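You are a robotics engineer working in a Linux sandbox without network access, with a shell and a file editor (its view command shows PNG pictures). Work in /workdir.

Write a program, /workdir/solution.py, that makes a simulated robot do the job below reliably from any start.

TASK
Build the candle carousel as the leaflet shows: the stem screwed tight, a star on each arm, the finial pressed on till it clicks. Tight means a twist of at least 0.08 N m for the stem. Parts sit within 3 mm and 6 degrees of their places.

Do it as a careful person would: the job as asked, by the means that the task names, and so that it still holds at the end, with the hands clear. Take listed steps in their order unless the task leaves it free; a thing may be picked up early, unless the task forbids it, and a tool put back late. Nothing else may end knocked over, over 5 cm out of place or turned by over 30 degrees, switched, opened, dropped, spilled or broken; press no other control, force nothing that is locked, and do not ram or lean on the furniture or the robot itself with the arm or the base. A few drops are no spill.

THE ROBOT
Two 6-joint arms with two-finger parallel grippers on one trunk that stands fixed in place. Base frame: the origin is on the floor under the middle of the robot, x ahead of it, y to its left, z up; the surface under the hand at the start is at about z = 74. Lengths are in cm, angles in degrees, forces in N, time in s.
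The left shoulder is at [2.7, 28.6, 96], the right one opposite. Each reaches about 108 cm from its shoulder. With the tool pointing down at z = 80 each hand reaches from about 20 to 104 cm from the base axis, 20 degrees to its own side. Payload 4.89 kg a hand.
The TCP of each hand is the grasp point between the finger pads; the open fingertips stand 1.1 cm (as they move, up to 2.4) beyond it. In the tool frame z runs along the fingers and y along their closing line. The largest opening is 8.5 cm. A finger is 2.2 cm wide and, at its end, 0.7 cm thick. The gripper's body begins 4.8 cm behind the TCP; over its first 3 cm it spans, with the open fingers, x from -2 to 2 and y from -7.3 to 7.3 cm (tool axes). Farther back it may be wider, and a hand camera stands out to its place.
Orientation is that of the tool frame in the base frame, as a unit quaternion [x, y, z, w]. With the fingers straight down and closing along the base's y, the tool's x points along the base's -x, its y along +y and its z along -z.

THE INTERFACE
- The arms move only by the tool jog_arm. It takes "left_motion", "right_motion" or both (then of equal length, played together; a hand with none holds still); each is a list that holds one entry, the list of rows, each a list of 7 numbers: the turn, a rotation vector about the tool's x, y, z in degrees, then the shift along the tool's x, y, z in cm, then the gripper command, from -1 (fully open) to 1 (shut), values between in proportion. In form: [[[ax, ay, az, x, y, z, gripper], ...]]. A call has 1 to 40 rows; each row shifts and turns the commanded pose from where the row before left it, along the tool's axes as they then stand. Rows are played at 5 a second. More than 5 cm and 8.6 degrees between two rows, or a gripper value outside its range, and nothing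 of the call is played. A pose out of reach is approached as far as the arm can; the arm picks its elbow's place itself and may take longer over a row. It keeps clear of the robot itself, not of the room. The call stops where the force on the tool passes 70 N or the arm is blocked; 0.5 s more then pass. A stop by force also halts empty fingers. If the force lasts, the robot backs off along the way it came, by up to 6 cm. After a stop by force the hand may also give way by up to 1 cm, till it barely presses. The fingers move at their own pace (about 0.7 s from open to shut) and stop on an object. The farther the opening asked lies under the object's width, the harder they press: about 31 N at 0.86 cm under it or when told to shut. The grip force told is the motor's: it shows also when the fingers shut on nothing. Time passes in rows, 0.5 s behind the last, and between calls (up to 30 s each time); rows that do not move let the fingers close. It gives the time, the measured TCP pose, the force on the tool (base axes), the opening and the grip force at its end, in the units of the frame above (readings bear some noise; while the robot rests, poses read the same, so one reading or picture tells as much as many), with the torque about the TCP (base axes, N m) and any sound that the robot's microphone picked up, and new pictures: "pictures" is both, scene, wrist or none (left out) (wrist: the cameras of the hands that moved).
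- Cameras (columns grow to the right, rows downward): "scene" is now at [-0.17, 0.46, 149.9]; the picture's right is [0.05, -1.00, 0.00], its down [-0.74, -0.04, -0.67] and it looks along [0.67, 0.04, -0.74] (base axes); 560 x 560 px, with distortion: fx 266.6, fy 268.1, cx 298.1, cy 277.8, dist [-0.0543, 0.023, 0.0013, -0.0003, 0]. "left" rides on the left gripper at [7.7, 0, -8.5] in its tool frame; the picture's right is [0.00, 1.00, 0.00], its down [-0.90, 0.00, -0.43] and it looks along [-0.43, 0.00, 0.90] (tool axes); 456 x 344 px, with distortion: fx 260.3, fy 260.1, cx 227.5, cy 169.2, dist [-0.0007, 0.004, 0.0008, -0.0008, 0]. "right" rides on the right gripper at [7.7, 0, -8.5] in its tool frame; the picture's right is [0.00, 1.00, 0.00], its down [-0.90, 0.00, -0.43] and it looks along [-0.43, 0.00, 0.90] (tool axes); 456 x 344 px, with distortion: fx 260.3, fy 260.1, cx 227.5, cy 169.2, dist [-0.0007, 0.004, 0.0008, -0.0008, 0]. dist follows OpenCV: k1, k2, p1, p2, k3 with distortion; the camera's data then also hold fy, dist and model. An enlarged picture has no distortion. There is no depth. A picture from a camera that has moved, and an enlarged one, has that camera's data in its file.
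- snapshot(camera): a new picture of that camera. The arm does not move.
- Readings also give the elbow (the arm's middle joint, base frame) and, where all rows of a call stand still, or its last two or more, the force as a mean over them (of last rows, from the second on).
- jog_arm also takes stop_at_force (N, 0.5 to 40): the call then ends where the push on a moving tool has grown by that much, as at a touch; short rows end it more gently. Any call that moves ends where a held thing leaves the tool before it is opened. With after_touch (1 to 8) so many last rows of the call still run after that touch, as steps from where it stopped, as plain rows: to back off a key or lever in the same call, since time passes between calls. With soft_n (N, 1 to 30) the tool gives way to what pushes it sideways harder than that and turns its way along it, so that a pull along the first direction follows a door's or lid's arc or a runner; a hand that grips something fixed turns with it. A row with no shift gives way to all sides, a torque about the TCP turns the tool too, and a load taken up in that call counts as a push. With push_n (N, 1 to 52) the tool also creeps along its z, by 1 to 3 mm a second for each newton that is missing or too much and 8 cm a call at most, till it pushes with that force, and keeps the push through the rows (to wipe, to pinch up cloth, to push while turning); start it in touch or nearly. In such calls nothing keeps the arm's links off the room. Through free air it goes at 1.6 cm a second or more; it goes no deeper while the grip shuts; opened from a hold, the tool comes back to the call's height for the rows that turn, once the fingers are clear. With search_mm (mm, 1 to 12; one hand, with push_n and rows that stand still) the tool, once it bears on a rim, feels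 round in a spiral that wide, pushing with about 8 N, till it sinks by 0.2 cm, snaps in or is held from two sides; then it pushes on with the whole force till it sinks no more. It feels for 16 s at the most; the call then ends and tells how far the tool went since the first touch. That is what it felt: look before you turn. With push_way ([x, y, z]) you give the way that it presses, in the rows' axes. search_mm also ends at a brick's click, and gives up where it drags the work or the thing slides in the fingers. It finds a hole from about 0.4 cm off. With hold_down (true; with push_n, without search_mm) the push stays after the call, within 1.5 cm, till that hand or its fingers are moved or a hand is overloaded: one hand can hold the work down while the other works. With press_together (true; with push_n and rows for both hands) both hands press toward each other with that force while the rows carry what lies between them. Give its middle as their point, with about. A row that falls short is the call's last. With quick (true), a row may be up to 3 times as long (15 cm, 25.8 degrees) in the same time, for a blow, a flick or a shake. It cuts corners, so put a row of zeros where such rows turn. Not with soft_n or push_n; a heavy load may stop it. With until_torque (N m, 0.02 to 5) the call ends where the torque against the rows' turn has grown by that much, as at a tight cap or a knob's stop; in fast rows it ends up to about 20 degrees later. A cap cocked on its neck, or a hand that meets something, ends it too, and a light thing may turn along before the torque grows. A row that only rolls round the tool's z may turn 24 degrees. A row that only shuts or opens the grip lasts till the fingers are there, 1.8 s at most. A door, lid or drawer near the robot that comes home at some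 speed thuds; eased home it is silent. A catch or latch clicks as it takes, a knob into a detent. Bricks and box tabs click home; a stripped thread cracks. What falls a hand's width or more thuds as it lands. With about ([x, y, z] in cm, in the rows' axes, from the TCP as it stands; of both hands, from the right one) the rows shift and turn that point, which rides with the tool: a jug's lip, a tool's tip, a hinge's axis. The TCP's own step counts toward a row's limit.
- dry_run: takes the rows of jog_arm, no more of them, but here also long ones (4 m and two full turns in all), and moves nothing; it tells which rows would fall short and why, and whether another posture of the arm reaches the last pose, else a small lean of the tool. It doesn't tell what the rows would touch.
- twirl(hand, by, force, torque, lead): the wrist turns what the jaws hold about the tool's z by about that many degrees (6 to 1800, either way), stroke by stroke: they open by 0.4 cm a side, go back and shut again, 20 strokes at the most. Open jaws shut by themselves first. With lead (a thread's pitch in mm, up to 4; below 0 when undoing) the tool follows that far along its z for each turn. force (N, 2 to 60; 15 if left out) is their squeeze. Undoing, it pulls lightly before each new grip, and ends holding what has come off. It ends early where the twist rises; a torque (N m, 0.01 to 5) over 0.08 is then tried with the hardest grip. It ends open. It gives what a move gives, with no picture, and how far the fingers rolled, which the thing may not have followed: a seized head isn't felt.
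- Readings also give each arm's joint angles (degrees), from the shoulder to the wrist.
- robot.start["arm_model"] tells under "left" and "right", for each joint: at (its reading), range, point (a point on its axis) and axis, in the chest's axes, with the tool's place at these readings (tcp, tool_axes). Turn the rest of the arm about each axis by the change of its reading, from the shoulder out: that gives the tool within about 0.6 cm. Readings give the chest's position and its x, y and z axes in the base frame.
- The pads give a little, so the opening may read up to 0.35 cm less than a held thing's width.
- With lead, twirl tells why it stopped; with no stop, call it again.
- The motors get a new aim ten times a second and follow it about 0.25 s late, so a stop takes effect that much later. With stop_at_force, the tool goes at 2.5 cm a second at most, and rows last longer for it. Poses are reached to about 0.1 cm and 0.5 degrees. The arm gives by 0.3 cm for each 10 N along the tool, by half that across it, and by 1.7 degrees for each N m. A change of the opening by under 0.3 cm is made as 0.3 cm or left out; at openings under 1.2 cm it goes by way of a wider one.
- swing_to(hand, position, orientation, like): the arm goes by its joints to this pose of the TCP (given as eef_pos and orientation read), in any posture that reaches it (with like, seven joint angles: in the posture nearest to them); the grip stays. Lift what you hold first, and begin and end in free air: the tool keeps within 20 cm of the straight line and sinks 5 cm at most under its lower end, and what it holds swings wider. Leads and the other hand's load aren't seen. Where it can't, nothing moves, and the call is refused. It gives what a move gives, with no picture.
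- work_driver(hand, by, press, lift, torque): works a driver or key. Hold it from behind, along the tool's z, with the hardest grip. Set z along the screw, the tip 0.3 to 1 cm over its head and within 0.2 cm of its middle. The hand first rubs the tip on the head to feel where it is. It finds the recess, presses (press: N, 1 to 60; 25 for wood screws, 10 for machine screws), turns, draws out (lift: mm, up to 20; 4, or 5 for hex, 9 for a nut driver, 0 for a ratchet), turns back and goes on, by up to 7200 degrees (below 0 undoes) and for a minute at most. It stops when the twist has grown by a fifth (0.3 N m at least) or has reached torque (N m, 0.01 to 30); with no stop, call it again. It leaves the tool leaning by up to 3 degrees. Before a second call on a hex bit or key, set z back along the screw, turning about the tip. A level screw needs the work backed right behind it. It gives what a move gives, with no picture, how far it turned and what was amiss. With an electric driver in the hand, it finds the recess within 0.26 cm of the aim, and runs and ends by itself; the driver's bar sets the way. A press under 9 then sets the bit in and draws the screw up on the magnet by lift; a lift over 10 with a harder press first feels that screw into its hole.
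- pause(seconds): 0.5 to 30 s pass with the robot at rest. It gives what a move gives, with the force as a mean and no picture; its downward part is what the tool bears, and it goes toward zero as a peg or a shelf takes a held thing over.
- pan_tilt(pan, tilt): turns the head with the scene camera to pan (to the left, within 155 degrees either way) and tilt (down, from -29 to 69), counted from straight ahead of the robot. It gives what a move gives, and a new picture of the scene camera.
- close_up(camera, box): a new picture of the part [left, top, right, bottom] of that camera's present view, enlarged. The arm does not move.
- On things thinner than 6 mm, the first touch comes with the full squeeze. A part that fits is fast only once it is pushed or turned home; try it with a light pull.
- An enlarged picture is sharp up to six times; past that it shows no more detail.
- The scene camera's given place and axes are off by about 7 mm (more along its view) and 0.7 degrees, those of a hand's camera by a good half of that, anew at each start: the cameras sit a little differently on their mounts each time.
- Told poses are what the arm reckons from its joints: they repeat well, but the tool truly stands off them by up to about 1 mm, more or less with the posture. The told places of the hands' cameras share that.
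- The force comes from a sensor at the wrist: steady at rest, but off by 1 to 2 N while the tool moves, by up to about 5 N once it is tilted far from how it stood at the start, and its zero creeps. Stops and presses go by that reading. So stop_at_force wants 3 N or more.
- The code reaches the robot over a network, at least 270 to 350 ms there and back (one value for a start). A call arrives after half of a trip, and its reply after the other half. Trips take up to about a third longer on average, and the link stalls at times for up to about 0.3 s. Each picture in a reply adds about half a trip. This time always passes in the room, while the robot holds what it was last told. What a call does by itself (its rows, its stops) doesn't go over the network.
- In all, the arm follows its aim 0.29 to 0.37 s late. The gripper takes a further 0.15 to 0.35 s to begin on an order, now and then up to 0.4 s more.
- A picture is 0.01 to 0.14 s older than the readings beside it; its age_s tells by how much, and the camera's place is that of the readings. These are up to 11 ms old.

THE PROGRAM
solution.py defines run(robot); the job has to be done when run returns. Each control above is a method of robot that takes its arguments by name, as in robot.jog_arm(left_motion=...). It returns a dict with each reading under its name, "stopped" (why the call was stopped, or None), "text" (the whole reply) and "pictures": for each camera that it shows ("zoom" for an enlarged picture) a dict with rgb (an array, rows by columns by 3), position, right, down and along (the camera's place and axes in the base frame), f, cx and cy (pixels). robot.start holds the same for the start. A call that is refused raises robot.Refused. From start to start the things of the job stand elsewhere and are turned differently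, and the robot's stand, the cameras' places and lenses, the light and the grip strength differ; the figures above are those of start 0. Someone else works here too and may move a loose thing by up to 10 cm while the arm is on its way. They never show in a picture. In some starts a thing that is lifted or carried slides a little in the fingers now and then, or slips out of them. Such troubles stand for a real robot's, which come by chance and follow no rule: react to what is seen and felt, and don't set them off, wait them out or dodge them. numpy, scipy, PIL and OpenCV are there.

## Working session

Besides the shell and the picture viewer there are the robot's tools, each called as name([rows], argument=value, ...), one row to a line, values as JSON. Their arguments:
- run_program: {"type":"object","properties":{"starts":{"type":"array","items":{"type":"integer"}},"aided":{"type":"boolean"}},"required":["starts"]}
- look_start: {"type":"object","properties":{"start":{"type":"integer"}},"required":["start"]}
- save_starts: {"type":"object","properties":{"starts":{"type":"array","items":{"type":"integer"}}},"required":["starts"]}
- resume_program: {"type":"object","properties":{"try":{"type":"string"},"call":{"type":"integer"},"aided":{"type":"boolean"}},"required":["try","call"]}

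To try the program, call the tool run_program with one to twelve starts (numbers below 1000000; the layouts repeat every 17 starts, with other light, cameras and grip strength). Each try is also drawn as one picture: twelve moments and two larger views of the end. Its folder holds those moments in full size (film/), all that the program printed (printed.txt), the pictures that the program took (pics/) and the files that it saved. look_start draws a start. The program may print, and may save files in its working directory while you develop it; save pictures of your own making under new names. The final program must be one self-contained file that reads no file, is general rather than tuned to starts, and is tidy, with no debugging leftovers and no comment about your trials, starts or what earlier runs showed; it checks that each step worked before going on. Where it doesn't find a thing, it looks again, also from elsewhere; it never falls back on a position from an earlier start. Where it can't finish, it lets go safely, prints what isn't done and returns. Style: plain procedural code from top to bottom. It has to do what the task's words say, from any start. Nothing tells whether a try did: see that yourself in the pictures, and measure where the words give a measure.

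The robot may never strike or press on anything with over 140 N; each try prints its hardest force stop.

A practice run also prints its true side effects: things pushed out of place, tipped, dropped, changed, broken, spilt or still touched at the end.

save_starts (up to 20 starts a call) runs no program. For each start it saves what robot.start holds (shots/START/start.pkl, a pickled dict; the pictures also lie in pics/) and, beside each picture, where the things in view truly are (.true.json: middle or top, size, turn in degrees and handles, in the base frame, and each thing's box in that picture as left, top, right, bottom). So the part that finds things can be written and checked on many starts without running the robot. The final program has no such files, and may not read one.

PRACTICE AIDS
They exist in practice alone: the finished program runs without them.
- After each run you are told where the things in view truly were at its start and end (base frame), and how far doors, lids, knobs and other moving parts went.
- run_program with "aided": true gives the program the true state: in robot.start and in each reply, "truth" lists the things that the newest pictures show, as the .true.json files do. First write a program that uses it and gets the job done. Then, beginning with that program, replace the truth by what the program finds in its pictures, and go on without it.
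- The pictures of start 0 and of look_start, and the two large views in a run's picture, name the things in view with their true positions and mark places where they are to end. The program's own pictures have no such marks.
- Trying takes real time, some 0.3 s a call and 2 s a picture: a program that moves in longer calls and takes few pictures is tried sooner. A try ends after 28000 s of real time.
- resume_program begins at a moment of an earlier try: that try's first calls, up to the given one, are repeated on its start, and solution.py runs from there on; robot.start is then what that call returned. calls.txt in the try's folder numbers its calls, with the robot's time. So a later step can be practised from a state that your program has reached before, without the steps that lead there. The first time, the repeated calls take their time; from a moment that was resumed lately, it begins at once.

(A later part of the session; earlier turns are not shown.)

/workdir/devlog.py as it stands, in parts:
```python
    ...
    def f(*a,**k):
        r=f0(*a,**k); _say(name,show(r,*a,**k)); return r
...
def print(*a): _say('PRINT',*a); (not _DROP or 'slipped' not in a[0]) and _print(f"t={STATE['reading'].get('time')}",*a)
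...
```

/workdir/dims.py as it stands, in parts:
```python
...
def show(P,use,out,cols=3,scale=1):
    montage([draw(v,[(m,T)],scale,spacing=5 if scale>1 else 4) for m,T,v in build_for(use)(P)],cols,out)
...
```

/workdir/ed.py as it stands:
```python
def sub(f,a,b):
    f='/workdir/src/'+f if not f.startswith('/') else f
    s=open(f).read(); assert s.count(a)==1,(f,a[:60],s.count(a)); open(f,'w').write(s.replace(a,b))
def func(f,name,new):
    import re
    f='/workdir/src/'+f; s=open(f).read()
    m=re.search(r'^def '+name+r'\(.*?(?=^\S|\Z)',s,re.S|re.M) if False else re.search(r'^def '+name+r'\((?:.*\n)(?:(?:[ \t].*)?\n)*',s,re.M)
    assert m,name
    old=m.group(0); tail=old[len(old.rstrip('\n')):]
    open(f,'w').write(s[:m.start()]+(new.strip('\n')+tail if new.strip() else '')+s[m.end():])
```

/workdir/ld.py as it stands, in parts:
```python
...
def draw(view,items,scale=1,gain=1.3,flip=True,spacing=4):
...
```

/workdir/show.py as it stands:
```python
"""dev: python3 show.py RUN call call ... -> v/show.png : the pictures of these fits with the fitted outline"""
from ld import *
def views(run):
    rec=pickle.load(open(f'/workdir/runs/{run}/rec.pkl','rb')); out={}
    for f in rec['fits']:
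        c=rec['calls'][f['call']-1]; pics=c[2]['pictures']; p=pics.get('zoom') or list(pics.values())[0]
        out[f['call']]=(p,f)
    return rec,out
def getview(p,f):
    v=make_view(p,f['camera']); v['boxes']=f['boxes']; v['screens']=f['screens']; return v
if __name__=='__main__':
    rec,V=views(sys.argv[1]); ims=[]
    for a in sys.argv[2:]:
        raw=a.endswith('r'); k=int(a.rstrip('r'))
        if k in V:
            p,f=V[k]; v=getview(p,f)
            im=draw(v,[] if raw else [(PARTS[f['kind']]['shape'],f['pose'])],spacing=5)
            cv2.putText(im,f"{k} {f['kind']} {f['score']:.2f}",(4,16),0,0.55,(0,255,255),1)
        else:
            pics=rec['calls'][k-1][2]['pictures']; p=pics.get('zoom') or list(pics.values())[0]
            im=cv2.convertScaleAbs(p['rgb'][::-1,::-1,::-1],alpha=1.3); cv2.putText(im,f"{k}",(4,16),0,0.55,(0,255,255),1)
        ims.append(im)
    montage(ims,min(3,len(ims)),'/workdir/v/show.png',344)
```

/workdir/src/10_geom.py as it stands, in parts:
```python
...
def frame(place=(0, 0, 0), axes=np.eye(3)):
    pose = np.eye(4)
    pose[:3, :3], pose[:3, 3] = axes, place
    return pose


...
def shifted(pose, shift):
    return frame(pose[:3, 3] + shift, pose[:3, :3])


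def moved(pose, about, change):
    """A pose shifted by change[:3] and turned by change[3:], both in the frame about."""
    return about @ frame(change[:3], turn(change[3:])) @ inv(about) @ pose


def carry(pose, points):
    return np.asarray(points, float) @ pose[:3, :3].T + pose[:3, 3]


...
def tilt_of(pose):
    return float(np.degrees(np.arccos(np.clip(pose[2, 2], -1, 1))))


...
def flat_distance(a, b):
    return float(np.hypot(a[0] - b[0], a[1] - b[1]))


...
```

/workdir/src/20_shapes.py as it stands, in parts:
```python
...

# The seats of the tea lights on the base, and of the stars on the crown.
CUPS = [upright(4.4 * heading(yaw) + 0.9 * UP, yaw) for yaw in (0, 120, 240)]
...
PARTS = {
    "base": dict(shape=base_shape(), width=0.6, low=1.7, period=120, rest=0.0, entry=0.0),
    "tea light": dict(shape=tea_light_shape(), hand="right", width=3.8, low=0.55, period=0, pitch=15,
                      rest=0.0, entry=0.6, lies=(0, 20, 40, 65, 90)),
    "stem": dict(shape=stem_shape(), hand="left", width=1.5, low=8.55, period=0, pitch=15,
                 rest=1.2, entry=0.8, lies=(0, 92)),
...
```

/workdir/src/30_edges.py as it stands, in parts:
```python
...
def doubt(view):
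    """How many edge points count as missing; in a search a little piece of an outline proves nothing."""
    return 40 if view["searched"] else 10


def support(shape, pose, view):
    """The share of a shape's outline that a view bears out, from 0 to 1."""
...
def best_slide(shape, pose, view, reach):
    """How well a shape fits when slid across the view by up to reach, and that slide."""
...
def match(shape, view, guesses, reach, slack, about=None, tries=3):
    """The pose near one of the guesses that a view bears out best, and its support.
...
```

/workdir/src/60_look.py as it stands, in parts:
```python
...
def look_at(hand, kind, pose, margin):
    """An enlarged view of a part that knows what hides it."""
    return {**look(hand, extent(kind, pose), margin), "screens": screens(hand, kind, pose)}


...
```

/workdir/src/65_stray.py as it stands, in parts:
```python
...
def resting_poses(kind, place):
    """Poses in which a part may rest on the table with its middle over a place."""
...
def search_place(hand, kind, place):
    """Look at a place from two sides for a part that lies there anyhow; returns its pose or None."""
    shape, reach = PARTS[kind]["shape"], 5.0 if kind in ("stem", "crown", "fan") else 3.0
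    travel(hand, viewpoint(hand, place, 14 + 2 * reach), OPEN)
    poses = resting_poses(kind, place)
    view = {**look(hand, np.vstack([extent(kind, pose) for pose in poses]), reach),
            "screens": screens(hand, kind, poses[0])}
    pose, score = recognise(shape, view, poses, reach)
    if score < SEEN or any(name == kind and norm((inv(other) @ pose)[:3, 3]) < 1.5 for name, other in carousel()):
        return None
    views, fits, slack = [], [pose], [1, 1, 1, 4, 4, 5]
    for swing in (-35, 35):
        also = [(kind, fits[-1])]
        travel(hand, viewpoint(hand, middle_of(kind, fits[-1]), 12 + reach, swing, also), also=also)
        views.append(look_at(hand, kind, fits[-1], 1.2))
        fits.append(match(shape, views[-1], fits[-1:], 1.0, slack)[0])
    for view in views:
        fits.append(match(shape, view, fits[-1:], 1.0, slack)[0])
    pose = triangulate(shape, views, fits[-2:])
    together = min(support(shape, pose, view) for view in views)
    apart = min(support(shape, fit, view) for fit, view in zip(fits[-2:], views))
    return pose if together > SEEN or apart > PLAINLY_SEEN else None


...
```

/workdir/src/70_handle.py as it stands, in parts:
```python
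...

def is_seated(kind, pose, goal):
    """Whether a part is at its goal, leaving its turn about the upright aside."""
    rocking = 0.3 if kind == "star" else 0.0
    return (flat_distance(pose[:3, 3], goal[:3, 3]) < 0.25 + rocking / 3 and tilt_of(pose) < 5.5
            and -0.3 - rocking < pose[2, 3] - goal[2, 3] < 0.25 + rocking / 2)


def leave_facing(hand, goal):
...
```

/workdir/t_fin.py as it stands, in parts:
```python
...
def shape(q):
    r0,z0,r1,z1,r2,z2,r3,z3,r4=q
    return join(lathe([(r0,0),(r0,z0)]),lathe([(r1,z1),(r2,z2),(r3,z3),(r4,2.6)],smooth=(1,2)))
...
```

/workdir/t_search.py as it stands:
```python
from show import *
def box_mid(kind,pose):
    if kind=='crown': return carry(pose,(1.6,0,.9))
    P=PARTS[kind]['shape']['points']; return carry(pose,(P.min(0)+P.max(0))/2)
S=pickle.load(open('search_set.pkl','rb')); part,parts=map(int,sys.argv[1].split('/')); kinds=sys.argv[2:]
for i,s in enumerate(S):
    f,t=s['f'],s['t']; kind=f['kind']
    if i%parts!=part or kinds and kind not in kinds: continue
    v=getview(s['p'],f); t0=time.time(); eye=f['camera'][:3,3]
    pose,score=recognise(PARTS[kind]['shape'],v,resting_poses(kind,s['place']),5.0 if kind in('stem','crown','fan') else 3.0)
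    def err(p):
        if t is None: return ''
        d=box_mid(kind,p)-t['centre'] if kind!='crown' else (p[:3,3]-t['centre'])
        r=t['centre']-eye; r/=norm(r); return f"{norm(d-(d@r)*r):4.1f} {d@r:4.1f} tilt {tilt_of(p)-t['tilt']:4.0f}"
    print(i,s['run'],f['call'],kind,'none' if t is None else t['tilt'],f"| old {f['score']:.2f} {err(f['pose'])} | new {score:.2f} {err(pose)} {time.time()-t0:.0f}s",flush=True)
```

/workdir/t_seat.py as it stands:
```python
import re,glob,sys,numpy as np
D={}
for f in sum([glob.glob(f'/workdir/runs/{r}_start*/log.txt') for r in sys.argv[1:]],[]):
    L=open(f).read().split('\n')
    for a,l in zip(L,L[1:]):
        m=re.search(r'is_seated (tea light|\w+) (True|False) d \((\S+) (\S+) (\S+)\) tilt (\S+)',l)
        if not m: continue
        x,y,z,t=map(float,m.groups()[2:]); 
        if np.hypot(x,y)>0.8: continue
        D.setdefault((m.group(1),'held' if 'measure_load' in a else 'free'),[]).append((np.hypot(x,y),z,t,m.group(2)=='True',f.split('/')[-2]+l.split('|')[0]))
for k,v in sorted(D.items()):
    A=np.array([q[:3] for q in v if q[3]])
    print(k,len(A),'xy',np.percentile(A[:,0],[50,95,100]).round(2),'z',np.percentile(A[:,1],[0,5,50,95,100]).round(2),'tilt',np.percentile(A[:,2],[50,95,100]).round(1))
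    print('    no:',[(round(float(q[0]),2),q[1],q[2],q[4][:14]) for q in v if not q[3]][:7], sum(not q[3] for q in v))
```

```bash
cd /workdir && python3 - <<'E'
from ed import *
func('65_stray.py','recognise','''
def recognise(shape, view, poses, reach):
    """The best fit of a shape that lies about as in one of many poses, and its support."""
    ray = carry(poses[0], shape["middle"]) - view["camera"][:3, 3]
    ray /= norm(ray)
    searched, turns = {**view, "searched": True}, np.vstack([np.zeros(3), np.eye(3), -np.eye(3)])
    depths = np.linspace(-0.8, 0.3, np.clip(1200 // len(poses), 3, 10))
    guesses = [shifted(pose, depth * reach * ray) for pose in poses for depth in depths]
    for angle in (12, 8, 5, 3):
        slides = [(*best_slide(shape, guess, searched, reach if angle == 12 else reach / 3), guess) for guess in guesses]
        poses = [shifted(guess, shift) for _, shift, guess in sorted(slides, key=first, reverse=True)[:2 * angle]]
        guesses = [moved(pose, frame(carry(pose, shape["middle"])), [*depth * angle * ray, *angle * way])
                   for pose in poses for way in turns for depth in (0, -0.08, 0.08)]
    return match(shape, view, guesses, reach / 2, [2, 2, 2, 6, 6, 5], tries=6)
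''')
E
(python3 t_search.py 0/2 > o0.txt 2>&1 & python3 t_search.py 1/2 > o1.txt 2>&1; wait); cat o0.txt o1.txt | sort -k4,4 -k1,1n | sed 's/tea light/tea/' | cut -d' ' -f1,4- | sed 's/  */ /g; s/tilt //g'
```

```text
11 crown 21 | old 0.39 0.9 -0.4 -15 | new 0.60 1.0 1.5 -0 4s
28 crown 0 | old 0.54 1.0 1.8 1 | new 0.55 1.0 1.8 1 5s
33 crown 7 | old 0.63 1.1 1.5 -0 | new 0.63 1.1 1.6 -0 5s
51 crown 6 | old 0.56 1.1 1.5 -0 | new 0.56 1.1 1.6 0 6s
60 crown 9 | old 0.65 1.0 1.6 0 | new 0.65 1.0 1.6 0 6s
65 crown 11 | old 0.69 0.7 1.8 -0 | new 0.69 0.7 1.8 -0 4s
85 crown 13 | old 0.59 1.1 1.5 -0 | new 0.60 1.1 1.5 -0 5s
100 crown 9 | old 0.66 0.6 1.8 0 | new 0.66 0.6 1.8 0 6s
37 fan 0 | old 0.71 0.0 -0.1 0 | new 0.71 0.0 -0.1 0 6s
46 fan 9 | old 0.78 0.1 -0.0 -0 | new 0.78 0.1 -0.0 -0 7s
76 fan 165 | old 0.41 1.0 1.1 -153 | new 0.49 1.0 -0.5 -150 7s
77 fan 165 | old 0.34 0.9 2.5 -157 | new 0.52 0.9 -0.4 -149 5s
78 fan 165 | old 0.61 0.8 -0.8 -150 | new 0.61 0.8 -0.8 -150 6s
79 fan 165 | old 0.26 0.5 6.4 -160 | new 0.54 1.0 -0.6 -150 6s
80 fan 165 | old 0.36 1.0 4.9 -160 | new 0.49 1.0 -0.4 -150 6s
89 fan 0 | old 0.72 0.0 -0.0 0 | new 0.72 0.0 -0.0 0 6s
102 fan 12 | old 0.74 0.0 -0.1 -0 | new 0.74 0.0 -0.1 -0 6s
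38 finial 88 | old 0.57 0.1 1.0 -2 | new 0.56 0.1 1.0 -3 5s
47 finial 89 | old 0.58 0.1 0.3 1 | new 0.58 0.1 0.3 0 6s
55 finial 0 | old 0.51 0.1 1.2 4 | new 0.50 0.1 1.2 4 5s
63 finial 89 | old 0.52 0.1 0.4 -4 | new 0.50 0.1 0.4 -3 6s
81 finial none | old 0.03 | new 0.05 6s
82 finial 0 | old 0.64 0.1 0.2 0 | new 0.64 0.1 0.2 1 6s
90 finial 88 | old 0.50 0.1 1.9 6 | new 0.51 0.1 2.1 9 6s
97 finial 88 | old 0.54 0.0 0.5 -0 | new 0.53 0.0 0.5 0 7s
103 finial 88 | old 0.59 0.1 0.6 -1 | new 0.60 0.1 0.6 -1 5s
12 star 77 | old 0.56 0.0 -0.0 -0 | new 0.57 0.0 -0.0 -0 11s
13 star 77 | old 0.28 2.3 -2.3 15 | new 0.40 0.6 -1.7 -10 9s
14 star 71 | old 0.65 0.0 -0.0 1 | new 0.65 0.0 -0.0 1 9s
26 star 69 | old 0.56 0.1 -0.1 1 | new 0.55 0.1 0.0 -0 11s
29 star 59 | old 0.63 0.1 -0.4 4 | new 0.62 0.1 -0.3 2 10s
34 star 78 | old 0.65 0.1 0.0 0 | new 0.65 0.1 0.0 0 9s
35 star 79 | old 0.60 0.1 -0.0 1 | new 0.60 0.1 -0.1 1 10s
36 star 71 | old 0.60 0.0 -0.0 2 | new 0.59 0.0 -0.1 1 10s
43 star 82 | old 0.63 0.1 0.1 1 | new 0.63 0.1 0.1 1 9s
44 star 91 | old 0.60 0.0 0.1 -0 | new 0.61 0.0 0.1 0 11s
45 star 91 | old 0.67 0.0 0.1 0 | new 0.67 0.0 0.1 1 10s
52 star 91 | old 0.57 0.1 -0.2 -1 | new 0.57 0.1 -0.1 -0 8s
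53 star 71 | old 0.62 0.2 -0.2 1 | new 0.62 0.2 -0.3 1 11s
54 star 71 | old 0.59 0.1 -0.1 1 | new 0.59 0.1 -0.1 2 13s
61 star 91 | old 0.59 0.0 -0.2 0 | new 0.59 0.0 -0.2 0 12s
62 star 78 | old 0.62 0.1 -0.0 -0 | new 0.62 0.1 -0.0 0 13s
66 star 78 | old 0.54 0.1 -0.0 -0 | new 0.54 0.1 -0.1 0 9s
67 star 107 | old 0.33 0.1 1.6 -30 | new 0.45 0.1 0.1 -0 11s
68 star 78 | old 0.53 0.1 0.0 -0 | new 0.53 0.1 0.0 -0 10s
74 star 91 | old 0.62 0.1 0.2 1 | new 0.62 0.1 0.2 1 9s
75 star 91 | old 0.61 0.1 -0.2 0 | new 0.61 0.1 -0.2 0 8s
86 star 93 | old 0.49 3.8 -1.4 -8 | new 0.64 0.0 0.1 -0 11s
87 star 93 | old 0.61 1.9 5.2 -27 | new 0.56 0.8 2.1 -1 10s
88 star 71 | old 0.56 0.0 -0.1 1 | new 0.56 0.0 -0.0 0 10s
94 star 74 | old 0.36 0.6 2.1 20 | new 0.58 0.1 -0.1 -0 8s
95 star 74 | old 0.34 4.1 4.0 19 | new 0.51 0.1 -0.1 0 12s
96 star none | old 0.12 | new 0.52 8s
101 star 71 | old 0.62 0.0 -0.0 0 | new 0.62 0.0 -0.0 0 12s
2 stem 92 | old 0.52 0.2 0.1 -2 | new 0.43 0.4 -3.0 6 5s
3 stem 92 | old 0.57 0.8 2.2 -0 | new 0.45 0.4 -3.6 2 3s
10 stem 0 | old 0.71 0.0 0.4 1 | new 0.72 0.0 0.4 1 6s
16 stem 99 | old 0.58 0.1 0.0 -1 | new 0.59 0.1 0.4 2 5s
17 stem 99 | old 0.56 0.1 1.0 0 | new 0.47 0.2 -0.8 12 3s
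18 stem 99 | old 0.60 0.1 1.3 3 | new 0.53 0.1 -0.0 8 5s
19 stem 99 | old 0.55 0.1 0.9 3 | new 0.55 0.1 1.0 4 6s
20 stem 99 | old 0.53 0.6 1.3 -4 | new 0.57 0.1 1.0 5 4s
21 stem 99 | old 0.59 0.2 1.3 0 | new 0.59 0.1 1.3 5 4s
22 stem 99 | old 0.59 0.1 1.1 4 | new 0.59 0.1 1.0 3 5s
23 stem 99 | old 0.60 0.1 1.5 4 | new 0.60 0.1 1.6 5 3s
24 stem none | old 0.54 | new 0.56 5s
25 stem 92 | old 0.62 0.3 1.6 2 | new 0.63 0.1 3.1 13 3s
27 stem 0 | old 0.57 0.0 0.7 3 | new 0.57 0.0 0.7 4 4s
32 stem 0 | old 0.63 0.1 0.2 1 | new 0.62 0.1 0.2 1 5s
42 stem 92 | old 0.58 0.8 2.1 7 | new 0.48 1.8 1.2 5 5s
50 stem 0 | old 0.68 0.0 0.8 2 | new 0.69 0.0 0.7 2 5s
58 stem 85 | old 0.61 0.1 0.9 6 | new 0.59 0.1 0.6 3 5s
59 stem 92 | old 0.57 0.4 1.5 2 | new 0.58 0.1 0.1 -1 5s
72 stem 92 | old 0.58 0.8 2.0 4 | new 0.56 0.7 1.8 3 5s
73 stem 92 | old 0.58 0.5 1.8 1 | new 0.59 0.5 2.0 4 4s
0 tea 0 | old 0.74 0.1 -0.0 0 | new 0.75 0.1 -0.0 0 5s
1 tea 0 | old 0.70 0.1 -0.1 1 | new 0.70 0.1 -0.1 0 4s
4 tea 34 | old 0.61 1.1 -0.1 49 | new 0.73 0.1 -0.1 1 5s
5 tea 0 | old 0.55 0.2 -0.1 0 | new 0.67 3.2 -0.8 35 3s
6 tea 30 | old 0.39 0.6 1.4 -23 | new 0.72 0.1 0.0 0 5s
7 tea 0 | old 0.69 0.2 -0.0 0 | new 0.71 3.5 -0.5 31 3s
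8 tea 28 | old 0.60 1.1 -0.1 52 | new 0.75 0.1 -0.0 0 5s
9 tea 0 | old 0.70 0.2 -0.1 0 | new 0.71 0.2 -0.1 0 3s
15 tea 0 | old 0.70 0.1 -0.1 0 | new 0.71 0.1 -0.1 0 3s
30 tea 0 | old 0.78 0.1 -0.1 0 | new 0.78 0.1 -0.1 0 4s
31 tea 0 | old 0.77 0.1 -0.1 0 | new 0.77 0.1 -0.1 0 5s
39 tea 27 | old 0.77 0.1 0.0 -0 | new 0.77 0.1 0.0 -0 5s
40 tea 9 | old 0.64 0.7 4.4 20 | new 0.76 0.0 0.0 -0 4s
41 tea 9 | old 0.75 0.0 0.0 -0 | new 0.75 0.0 0.0 -0 4s
48 tea 0 | old 0.67 0.2 0.0 0 | new 0.68 0.2 -0.0 0 4s
49 tea 21 | old 0.68 0.2 -0.2 -0 | new 0.67 0.2 -0.0 -0 4s
56 tea 0 | old 0.65 0.1 -0.0 0 | new 0.66 0.1 -0.1 0 4s
57 tea 0 | old 0.69 0.1 -0.0 0 | new 0.70 0.1 -0.0 1 3s
64 tea 0 | old 0.71 0.1 -0.1 0 | new 0.71 0.1 -0.0 1 5s
69 tea 0 | old 0.72 0.1 -0.0 0 | new 0.72 0.1 -0.0 0 4s
70 tea 0 | old 0.75 0.1 -0.1 0 | new 0.75 0.1 -0.1 0 5s
71 tea 16 | old 0.68 0.1 -0.0 0 | new 0.69 0.1 -0.0 0 4s
83 tea 31 | old 0.75 0.1 0.0 -0 | new 0.75 0.1 0.0 -0 3s
84 tea 30 | old 0.68 0.2 -0.0 1 | new 0.68 0.2 -0.0 1 5s
91 tea 0 | old 0.73 0.1 -0.0 0 | new 0.73 0.1 -0.1 0 4s
92 tea 15 | old 0.81 0.1 -0.1 -0 | new 0.81 0.1 -0.1 -0 4s
93 tea 0 | old 0.78 0.1 -0.1 0 | new 0.78 0.1 -0.1 0 5s
98 tea 11 | old 0.77 0.1 -0.0 0 | new 0.77 0.1 -0.0 -0 3s
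99 tea 38 | old 0.69 0.1 -0.0 0 | new 0.69 0.1 -0.0 0 5s
```

```bash
cd /workdir && sed 's/^S=pickle/def doubt(view): return DB if view["searched"] else 10\nDB=int(__import__("os").environ["DB"])\nS=pickle/' t_search.py > t_s2.py && grep -n "exec\|^from\|^import" show.py | head; cat > t_s3.py <<'E'
import show
from show import *
import os
DB=int(os.environ['DB'])
g=recognise.__globals__
g['doubt']=lambda v: DB if v['searched'] else 10
exec(open('t_search.py').read().split('\n',1)[1])
E
(DB=10 python3 t_s3.py 0/1 stem > o0.txt 2>&1 & DB=20 python3 t_s3.py 0/1 stem > o1.txt 2>&1; wait); paste <(cut -d' ' -f1,4- o0.txt| sed 's/  */ /g; s/tilt //g') <(cut -d'|' -f3 o1.txt| sed 's/  */ /g; s/tilt //g')
```

```text
2:from ld import *
2 stem 92 | old 0.52 0.2 0.1 -2 | new 0.43 0.4 -3.0 6 5s	 new 0.43 0.4 -3.0 6 4s
3 stem 92 | old 0.57 0.8 2.2 -0 | new 0.45 0.4 -3.6 3 5s	 new 0.45 0.4 -3.6 3 3s
10 stem 0 | old 0.71 0.0 0.4 1 | new 0.72 0.0 0.4 1 5s	 new 0.72 0.0 0.4 1 4s
16 stem 99 | old 0.58 0.1 0.0 -1 | new 0.58 0.1 0.5 3 5s	 new 0.58 0.1 0.5 3 5s
17 stem 99 | old 0.56 0.1 1.0 0 | new 0.47 0.2 -0.8 13 5s	 new 0.48 0.2 -0.6 13 5s
18 stem 99 | old 0.60 0.1 1.3 3 | new 0.59 0.1 1.0 2 6s	 new 0.53 0.1 -0.0 8 5s
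19 stem 99 | old 0.55 0.1 0.9 3 | new 0.58 0.1 1.5 8 6s	 new 0.58 0.1 1.5 8 6s
20 stem 99 | old 0.53 0.6 1.3 -4 | new 0.58 0.1 1.2 7 5s	 new 0.57 0.1 1.0 5 6s
21 stem 99 | old 0.59 0.2 1.3 0 | new 0.59 0.1 1.3 5 4s	 new 0.59 0.1 1.3 5 5s
22 stem 99 | old 0.59 0.1 1.1 4 | new 0.60 0.1 1.5 6 5s	 new 0.59 0.1 1.5 6 4s
23 stem 99 | old 0.60 0.1 1.5 4 | new 0.55 0.0 1.6 9 6s	 new 0.61 0.1 1.7 5 5s
24 stem none | old 0.54 | new 0.56 7s	 new 0.56 5s
25 stem 92 | old 0.62 0.3 1.6 2 | new 0.63 0.1 3.1 13 6s	 new 0.63 0.1 3.1 13 6s
27 stem 0 | old 0.57 0.0 0.7 3 | new 0.57 0.0 0.8 4 5s	 new 0.57 0.0 0.7 4 6s
32 stem 0 | old 0.63 0.1 0.2 1 | new 0.62 0.1 0.2 1 5s	 new 0.62 0.1 0.2 1 5s
42 stem 92 | old 0.58 0.8 2.1 7 | new 0.57 0.1 0.1 -3 4s	 new 0.57 0.1 0.1 -3 4s
50 stem 0 | old 0.68 0.0 0.8 2 | new 0.69 0.0 0.7 2 3s	 new 0.69 0.0 0.7 2 5s
58 stem 85 | old 0.61 0.1 0.9 6 | new 0.59 0.1 0.6 3 4s	 new 0.59 0.1 0.6 3 4s
59 stem 92 | old 0.57 0.4 1.5 2 | new 0.58 0.1 0.1 -1 5s	 new 0.58 0.1 0.2 -1 5s
72 stem 92 | old 0.58 0.8 2.0 4 | new 0.56 0.7 1.9 3 5s	 new 0.56 0.8 2.0 3 5s
73 stem 92 | old 0.58 0.5 1.8 1 | new 0.59 0.4 1.6 2 5s	 new 0.59 0.5 2.0 4 5s
```

```bash
cd /workdir && cat > t_s4.py <<'E'
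from show import *
S=pickle.load(open('search_set.pkl','rb')); ims=[]
for i in map(int,sys.argv[1:]):
    s=S[i]; f=s['f']; kind=f['kind']; v=getview(s['p'],f)
    pose,score=recognise(PARTS[kind]['shape'],v,resting_poses(kind,s['place']),5.0 if kind in('stem','crown','fan') else 3.0)
    print(s['place'],s['t']['centre'],pose[:3,3],f['pose'][:3,3])
    ims.append(draw(v,[(PARTS[kind]['shape'],pose),(PARTS[kind]['shape'],f['pose'])]))
cv2.imwrite('v/show.png',np.hstack(ims))
E
python3 t_s4.py 2 17
```

```text
[80.   0.  74.8] [79.7, -1.7, 74.8] [79.1   6.9  78.16] [81.64  5.69 74.62]
[83.6 10.4 74.8] [83.3, 10.1, 75.3] [89.28 13.48 78.75] [90.78 12.99 75.77]
```

View /workdir/v/show.png

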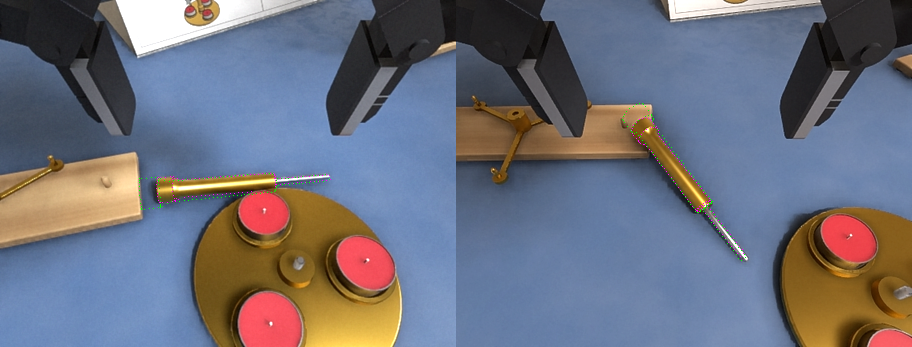

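```bash
cd /workdir && python3 - <<'E'
from ed import *
sub('65_stray.py',"""    depths = np.linspace(-0.8, 0.3, np.clip(1200 // len(poses), 3, 10))
    guesses = [shifted(pose, depth * reach * ray) for pose in poses for depth in depths]
""","""    depths = np.linspace(-2.4, 0.9, np.clip(1200 // len(poses), 3, 10))
    guesses = [shifted(pose, depth * ray) for pose in poses for depth in depths]
""")
sub('30_edges.py','return 40 if view["searched"] else 10','return 30 if view["searched"] else 10')
E
(python3 t_search.py 0/2 stem crown fan > o0.txt 2>&1 & python3 t_search.py 1/2 stem crown fan > o1.txt 2>&1; wait); cat o0.txt o1.txt | sort -k4,4 -k1,1n | sed 's/tea light/tea/' | cut -d' ' -f1,4- | sed 's/  */ /g; s/tilt //g'
```

```text
11 crown 21 | old 0.39 0.9 -0.4 -15 | new 0.60 1.0 1.5 -0 5s
28 crown 0 | old 0.54 1.0 1.8 1 | new 0.55 1.0 1.8 1 5s
33 crown 7 | old 0.63 1.1 1.5 -0 | new 0.63 1.1 1.6 -0 4s
51 crown 6 | old 0.56 1.1 1.5 -0 | new 0.56 1.1 1.6 0 6s
60 crown 9 | old 0.65 1.0 1.6 0 | new 0.65 1.0 1.6 0 5s
65 crown 11 | old 0.69 0.7 1.8 -0 | new 0.69 0.7 1.8 -0 5s
85 crown 13 | old 0.59 1.1 1.5 -0 | new 0.60 1.1 1.5 -0 4s
100 crown 9 | old 0.66 0.6 1.8 0 | new 0.66 0.6 1.8 0 4s
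37 fan 0 | old 0.71 0.0 -0.1 0 | new 0.71 0.0 -0.1 0 5s
46 fan 9 | old 0.78 0.1 -0.0 -0 | new 0.78 0.1 -0.0 -0 5s
76 fan 165 | old 0.41 1.0 1.1 -153 | new 0.49 1.0 -0.5 -150 6s
77 fan 165 | old 0.34 0.9 2.5 -157 | new 0.52 0.9 -0.4 -149 6s
78 fan 165 | old 0.61 0.8 -0.8 -150 | new 0.61 0.8 -0.8 -150 7s
79 fan 165 | old 0.26 0.5 6.4 -160 | new 0.54 1.0 -0.6 -150 6s
80 fan 165 | old 0.36 1.0 4.9 -160 | new 0.49 1.0 -0.4 -150 6s
89 fan 0 | old 0.72 0.0 -0.0 0 | new 0.72 0.0 -0.0 0 6s
102 fan 12 | old 0.74 0.0 -0.1 -0 | new 0.74 0.0 -0.1 -0 4s
2 stem 92 | old 0.52 0.2 0.1 -2 | new 0.43 0.4 -3.0 6 7s
3 stem 92 | old 0.57 0.8 2.2 -0 | new 0.45 0.4 -3.7 3 4s
10 stem 0 | old 0.71 0.0 0.4 1 | new 0.72 0.0 0.4 1 6s
16 stem 99 | old 0.58 0.1 0.0 -1 | new 0.58 0.1 0.5 3 6s
17 stem 99 | old 0.56 0.1 1.0 0 | new 0.48 0.2 -0.6 13 4s
18 stem 99 | old 0.60 0.1 1.3 3 | new 0.60 0.1 1.0 3 4s
19 stem 99 | old 0.55 0.1 0.9 3 | new 0.59 0.1 1.6 9 5s
20 stem 99 | old 0.53 0.6 1.3 -4 | new 0.58 0.1 1.2 7 3s
21 stem 99 | old 0.59 0.2 1.3 0 | new 0.59 0.2 1.5 2 4s
22 stem 99 | old 0.59 0.1 1.1 4 | new 0.59 0.1 1.1 3 3s
23 stem 99 | old 0.60 0.1 1.5 4 | new 0.60 0.1 1.4 4 4s
24 stem none | old 0.54 | new 0.56 5s
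25 stem 92 | old 0.62 0.3 1.6 2 | new 0.63 0.1 3.2 13 4s
27 stem 0 | old 0.57 0.0 0.7 3 | new 0.56 0.0 0.7 4 3s
32 stem 0 | old 0.63 0.1 0.2 1 | new 0.62 0.1 0.2 2 3s
42 stem 92 | old 0.58 0.8 2.1 7 | new 0.51 1.9 1.3 6 3s
50 stem 0 | old 0.68 0.0 0.8 2 | new 0.69 0.0 0.7 2 3s
58 stem 85 | old 0.61 0.1 0.9 6 | new 0.59 0.1 0.6 3 3s
59 stem 92 | old 0.57 0.4 1.5 2 | new 0.57 0.1 0.1 -1 4s
72 stem 92 | old 0.58 0.8 2.0 4 | new 0.56 0.7 2.0 3 4s
73 stem 92 | old 0.58 0.5 1.8 1 | new 0.59 0.5 2.0 5 4s
```

```bash
cd /workdir && python3 - <<'E'
from ed import *
func('65_stray.py','recognise','''
def recognise(shape, view, poses, reach):
    """The best fit of a shape that lies about as in one of many poses, and its support."""
    ray = carry(poses[0], shape["middle"]) - view["camera"][:3, 3]
    ray /= norm(ray)
    searched, turns = {**view, "searched": True}, np.vstack([np.zeros(3), np.eye(3), -np.eye(3)])
    depths = np.linspace(-2.4, 0.9, np.clip(1200 // len(poses), 3, 10))
    guesses, likely = [shifted(pose, depth * ray) for pose in poses for depth in depths], []
    for angle, slide in ((12, reach), (8, 1.0), (5, 1.0), (3, 1.0)):
        slides = sorted(((*best_slide(shape, guess, searched, slide), guess) for guess in guesses), key=first)
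        poses = [shifted(guess, shift) for _, shift, guess in slides[-2 * angle:]]
        guesses = [moved(pose, frame(carry(pose, shape["middle"])), [*depth * angle * ray, *angle * way])
                   for pose in poses for way in turns for depth in (0, -0.08, 0.08)]
        likely += poses
    return match(shape, view, likely[::-1], reach / 2, [2, 2, 2, 6, 6, 5], tries=20)
''')
E
(python3 t_search.py 0/2 stem star finial > o0.txt 2>&1 & python3 t_search.py 1/2 stem star finial > o1.txt 2>&1; wait); cat o0.txt o1.txt | sort -k4,4 -k1,1n | sed 's/tea light/tea/' | cut -d' ' -f1,4- | sed 's/  */ /g; s/tilt //g'
```

```text
38 finial 88 | old 0.57 0.1 1.0 -2 | new 0.57 0.1 1.0 -3 6s
47 finial 89 | old 0.58 0.1 0.3 1 | new 0.58 0.1 0.3 1 6s
55 finial 0 | old 0.51 0.1 1.2 4 | new 0.51 0.1 1.1 3 5s
63 finial 89 | old 0.52 0.1 0.4 -4 | new 0.50 0.1 0.4 -3 6s
81 finial none | old 0.03 | new 0.07 5s
82 finial 0 | old 0.64 0.1 0.2 0 | new 0.65 0.1 0.2 1 5s
90 finial 88 | old 0.50 0.1 1.9 6 | new 0.51 0.1 2.1 9 4s
97 finial 88 | old 0.54 0.0 0.5 -0 | new 0.53 0.0 0.5 0 5s
103 finial 88 | old 0.59 0.1 0.6 -1 | new 0.60 0.1 0.6 -1 6s
12 star 77 | old 0.56 0.0 -0.0 -0 | new 0.57 0.0 0.0 -0 11s
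13 star 77 | old 0.28 2.3 -2.3 15 | new 0.57 4.3 -2.6 17 9s
14 star 71 | old 0.65 0.0 -0.0 1 | new 0.65 0.0 0.0 1 10s
26 star 69 | old 0.56 0.1 -0.1 1 | new 0.56 0.1 -0.1 1 13s
29 star 59 | old 0.63 0.1 -0.4 4 | new 0.63 0.1 -0.4 3 10s
34 star 78 | old 0.65 0.1 0.0 0 | new 0.65 0.1 0.0 0 11s
35 star 79 | old 0.60 0.1 -0.0 1 | new 0.60 0.1 -0.1 1 13s
36 star 71 | old 0.60 0.0 -0.0 2 | new 0.60 0.0 -0.1 1 9s
43 star 82 | old 0.63 0.1 0.1 1 | new 0.63 0.1 0.1 1 13s
44 star 91 | old 0.60 0.0 0.1 -0 | new 0.60 0.0 0.1 -0 9s
45 star 91 | old 0.67 0.0 0.1 0 | new 0.67 0.0 0.1 1 11s
52 star 91 | old 0.57 0.1 -0.2 -1 | new 0.57 0.1 -0.1 -0 8s
53 star 71 | old 0.62 0.2 -0.2 1 | new 0.62 0.2 -0.3 1 9s
54 star 71 | old 0.59 0.1 -0.1 1 | new 0.59 0.1 -0.1 2 10s
61 star 91 | old 0.59 0.0 -0.2 0 | new 0.59 0.0 -0.2 0 10s
62 star 78 | old 0.62 0.1 -0.0 -0 | new 0.62 0.1 -0.0 0 11s
66 star 78 | old 0.54 0.1 -0.0 -0 | new 0.54 0.1 -0.0 -0 10s
67 star 107 | old 0.33 0.1 1.6 -30 | new 0.44 0.0 1.5 -7 10s
68 star 78 | old 0.53 0.1 0.0 -0 | new 0.53 0.1 0.0 -0 8s
74 star 91 | old 0.62 0.1 0.2 1 | new 0.62 0.1 0.2 1 11s
75 star 91 | old 0.61 0.1 -0.2 0 | new 0.61 0.1 -0.1 1 9s
86 star 93 | old 0.49 3.8 -1.4 -8 | new 0.64 0.0 0.1 -0 7s
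87 star 93 | old 0.61 1.9 5.2 -27 | new 0.50 0.8 2.4 -2 7s
88 star 71 | old 0.56 0.0 -0.1 1 | new 0.56 0.0 -0.1 1 8s
94 star 74 | old 0.36 0.6 2.1 20 | new 0.58 0.1 -0.1 -0 7s
95 star 74 | old 0.34 4.1 4.0 19 | new 0.63 3.9 0.8 19 9s
96 star none | old 0.12 | new 0.55 10s
101 star 71 | old 0.62 0.0 -0.0 0 | new 0.62 0.0 -0.0 1 10s
2 stem 92 | old 0.52 0.2 0.1 -2 | new 0.53 0.2 0.0 -3 6s
3 stem 92 | old 0.57 0.8 2.2 -0 | new 0.51 0.1 0.1 -1 6s
10 stem 0 | old 0.71 0.0 0.4 1 | new 0.72 0.0 0.4 1 5s
16 stem 99 | old 0.58 0.1 0.0 -1 | new 0.58 0.1 0.5 3 5s
17 stem 99 | old 0.56 0.1 1.0 0 | new 0.60 0.1 1.7 7 3s
18 stem 99 | old 0.60 0.1 1.3 3 | new 0.60 0.4 0.9 -3 5s
19 stem 99 | old 0.55 0.1 0.9 3 | new 0.59 0.1 1.6 10 3s
20 stem 99 | old 0.53 0.6 1.3 -4 | new 0.59 0.1 1.1 6 5s
21 stem 99 | old 0.59 0.2 1.3 0 | new 0.59 0.1 1.3 5 3s
22 stem 99 | old 0.59 0.1 1.1 4 | new 0.59 0.1 1.6 6 3s
23 stem 99 | old 0.60 0.1 1.5 4 | new 0.59 0.1 1.0 2 4s
24 stem none | old 0.54 | new 0.56 4s
25 stem 92 | old 0.62 0.3 1.6 2 | new 0.63 0.0 2.7 11 4s
27 stem 0 | old 0.57 0.0 0.7 3 | new 0.57 0.0 0.7 4 5s
32 stem 0 | old 0.63 0.1 0.2 1 | new 0.62 0.1 0.2 2 4s
42 stem 92 | old 0.58 0.8 2.1 7 | new 0.57 0.1 0.2 -1 5s
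50 stem 0 | old 0.68 0.0 0.8 2 | new 0.69 0.0 0.7 2 3s
58 stem 85 | old 0.61 0.1 0.9 6 | new 0.59 0.1 0.6 3 5s
59 stem 92 | old 0.57 0.4 1.5 2 | new 0.57 0.1 0.1 -1 4s
72 stem 92 | old 0.58 0.8 2.0 4 | new 0.56 0.7 2.0 3 6s
73 stem 92 | old 0.58 0.5 1.8 1 | new 0.59 0.5 1.7 3 4s
```

```bash
cd /workdir && python3 t_s4.py 13 95 87
```

```text
[ 89.55 -28.72  74.8 ] [93.0, -27.2, 75.6] [ 90.42 -30.01  76.1 ] [ 90.83 -26.2   78.2 ]
[ 91.2 -26.4  74.8] [91.5, -26.3, 75.5] [ 91.61 -28.78  74.58] [ 93.44 -28.98  72.11]
[73.91 -4.26 74.8 ] [69.1, -6.7, 75.8] [72.18 -5.11 75.14] [72.75 -4.78 75.15]
```

View /workdir/v/show.png

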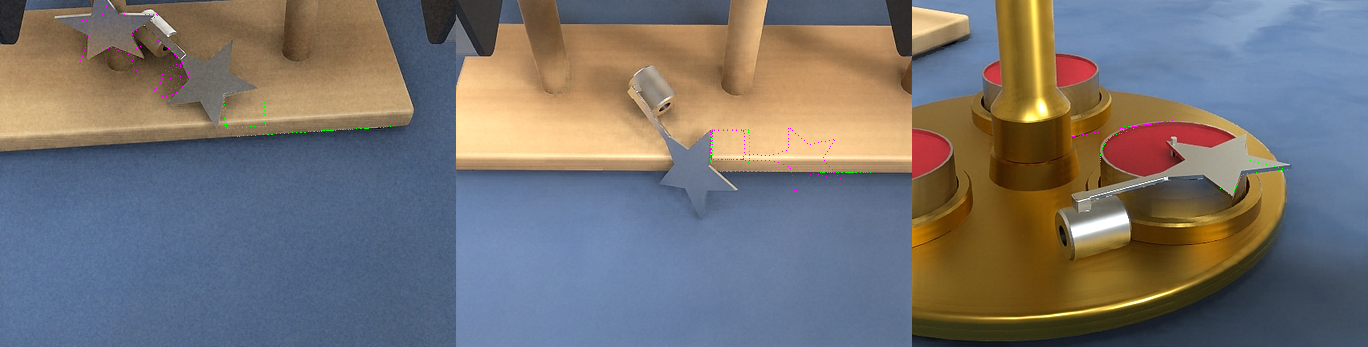

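```bash
cd /workdir && python3 - <<'E'
from ed import *
sub('65_stray.py','''    return match(shape, view, likely[::-1], reach / 2, [2, 2, 2, 6, 6, 5], tries=20)
''','''    fits = [match(shape, either, likely[::-1], reach / 2, [2, 2, 2, 6, 6, 5], tries=12)[0] for either in (view, searched)]
    pose = max(fits, key=lambda fit: support(shape, fit, view) + 3 * support(shape, fit, searched))
    return pose, support(shape, pose, view)
''')
E
(python3 t_search.py 0/2 stem star finial > o0.txt 2>&1 & python3 t_search.py 1/2 stem star finial > o1.txt 2>&1; wait); cat o0.txt o1.txt | sort -k4,4 -k1,1n | sed 's/tea light/tea/' | cut -d' ' -f1,4- | sed 's/  */ /g; s/tilt //g' | awk '$0 ~ /new/ {print}' | python3 -c "
import sys
for l in sys.stdin:
    p=l.split('new')[1].split()
    if len(p)<4 or float(p[1])>0.3 or float(p[0])<0.48: print(l,end='')"
```

```text
81 finial none | old 0.03 | new 0.05 8s
13 star 77 | old 0.28 2.3 -2.3 15 | new 0.55 4.1 -2.8 17 12s
67 star 107 | old 0.33 0.1 1.6 -30 | new 0.43 0.0 1.4 -7 15s
87 star 93 | old 0.61 1.9 5.2 -27 | new 0.46 0.9 2.0 -3 15s
96 star none | old 0.12 | new 0.45 16s
2 stem 92 | old 0.52 0.2 0.1 -2 | new 0.52 1.9 0.8 10 5s
3 stem 92 | old 0.57 0.8 2.2 -0 | new 0.49 2.2 1.2 8 5s
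24 stem none | old 0.54 | new 0.56 5s
42 stem 92 | old 0.58 0.8 2.1 7 | new 0.58 0.7 1.8 7 6s
72 stem 92 | old 0.58 0.8 2.0 4 | new 0.55 0.7 1.9 3 6s
73 stem 92 | old 0.58 0.5 1.8 1 | new 0.59 0.5 1.7 2 6s
```

```bash
cd /workdir && python3 - <<'E'
from ed import *
sub('65_stray.py','''        views.append(look_at(hand, kind, fits[-1], 1.2))
        fits.append(match(shape, views[-1], fits[-1:], 1.0, slack)[0])
''','''        views.append(look_at(hand, kind, fits[-1], reach / 2))
        fits.append(match(shape, views[-1], fits[-1:], reach / 2, slack)[0])
''')
func('70_handle.py','is_seated','''
def is_seated(kind, pose, goal):
    """Whether a part is at its goal, leaving its turn about the upright aside."""
    aside, below, above = {"star": (0.45, 0.6, 0.45), "tea light": (0.25, 0.3, 0.42)}.get(kind, (0.25, 0.3, 0.3))
    return (flat_distance(pose[:3, 3], goal[:3, 3]) < aside and -below < pose[2, 3] - goal[2, 3] < above
            and tilt_of(pose) < (7 if kind == "star" else 5.5))
''')
sub('20_shapes.py','width=3.8, low=0.55','width=3.8, low=0.65')
E
python3 t_seat.py 016 017 018; cat t_kin.py | head -60
```

```text
('crown', 'free') 25 xy [0.04 0.07 0.08] z [-0.08 -0.08 -0.01  0.06  0.07] tilt [0.2 2.7 3.5]
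    no: [] 0
('crown', 'held') 14 xy [0.05 0.08 0.08] z [-0.1  -0.09 -0.04  0.01  0.02] tilt [0.3 0.8 0.9]
    no: [] 0
('fan', 'free') 9 xy [0.03 0.07 0.07] z [-0.06 -0.04  0.01  0.06  0.07] tilt [0.2 1.  1.4]
    no: [] 0
('fan', 'held') 9 xy [0.04 0.06 0.06] z [-0.06 -0.04  0.02  0.05  0.06] tilt [0.2 0.8 1.2]
    no: [] 0
('finial', 'free') 10 xy [0.06 0.14 0.14] z [0.1  0.11 0.16 0.19 0.19] tilt [0.5 0.7 0.7]
    no: [] 0
('finial', 'held') 10 xy [0.1  0.16 0.16] z [-0.14 -0.1   0.05  0.08  0.08] tilt [0.5 0.7 0.8]
    no: [(0.04, 0.64, 0.3, '016_start11[28'), (0.13, 0.61, 0.1, '016_start11[29'), (0.08, 0.64, 0.2, '016_start9[263'), (0.09, 0.61, 0.6, '016_start9[275'), (0.09, 0.38, 0.2, '018_start4[745'), (0.06, 0.64, 0.1, '018_start0[493'), (0.04, 0.77, 5.5, '018_start12[46')] 8
('star', 'free') 36 xy [0.06 0.19 0.26] z [-0.22 -0.17 -0.    0.17  0.25] tilt [3.6 4.2 4.5]
    no: [] 0
('star', 'held') 30 xy [0.06 0.14 0.16] z [-0.34 -0.34 -0.16  0.01  0.13] tilt [0.3 1.9 2.9]
    no: [(0.04, 0.97, 0.2, '018_start0[311'), (0.07, 0.84, 0.6, '018_start10[26'), (0.06, 0.99, 0.5, '018_start10[33')] 3
('stem', 'free') 28 xy [0.04 0.07 0.1 ] z [-0.07 -0.07  0.02  0.07  0.13] tilt [0.1 0.3 0.4]
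    no: [] 0
('stem', 'held') 14 xy [0.07 0.09 0.09] z [-0.13 -0.13 -0.08  0.05  0.05] tilt [0.5 0.8 1.1]
    no: [] 0
('tea light', 'free') 49 xy [0.04 0.1  0.11] z [0.01 0.04 0.07 0.1  0.1 ] tilt [0.1 0.4 0.5]
    no: [(0.72, 0.55, 16.7, '018_start4[136')] 1
('tea light', 'held') 49 xy [0.04 0.12 0.16] z [0.07 0.1  0.15 0.24 0.25] tilt [0.3 0.6 0.9]
    no: [(0.1, 0.29, 0.7, '018_start2[107'), (0.07, 0.41, 0.4, '018_start2[114'), (0.16, 0.59, 0.5, '018_start2[125'), (0.28, 0.65, 0.1, '018_start4[121'), (0.05, 0.3, 0.2, '018_start5[101'), (0.07, 0.27, 0.5, '018_start5[112'), (0.17, 0.27, 0.1, '018_start5[119')] 46
from ld import *
err=[]
for run in ['015_start4','015_start12']:
    rec=pickle.load(open(f'runs/{run}/rec.pkl','rb'))
    for c,a,r in rec['calls'][::7]:
        if 'left_eef_pos' not in r: continue
        STATE['reading']=r
        for h in HANDS:
            q=r[h+'_joint angles']; at=attitude(h,tool(h))
            err.append([h=='left',*at,*q])
err=np.array(err)
for s in (0,1):
    e=err[err[:,0]==s]; print(np.unique(e[:,1:].round(0),axis=0)[::4])
```

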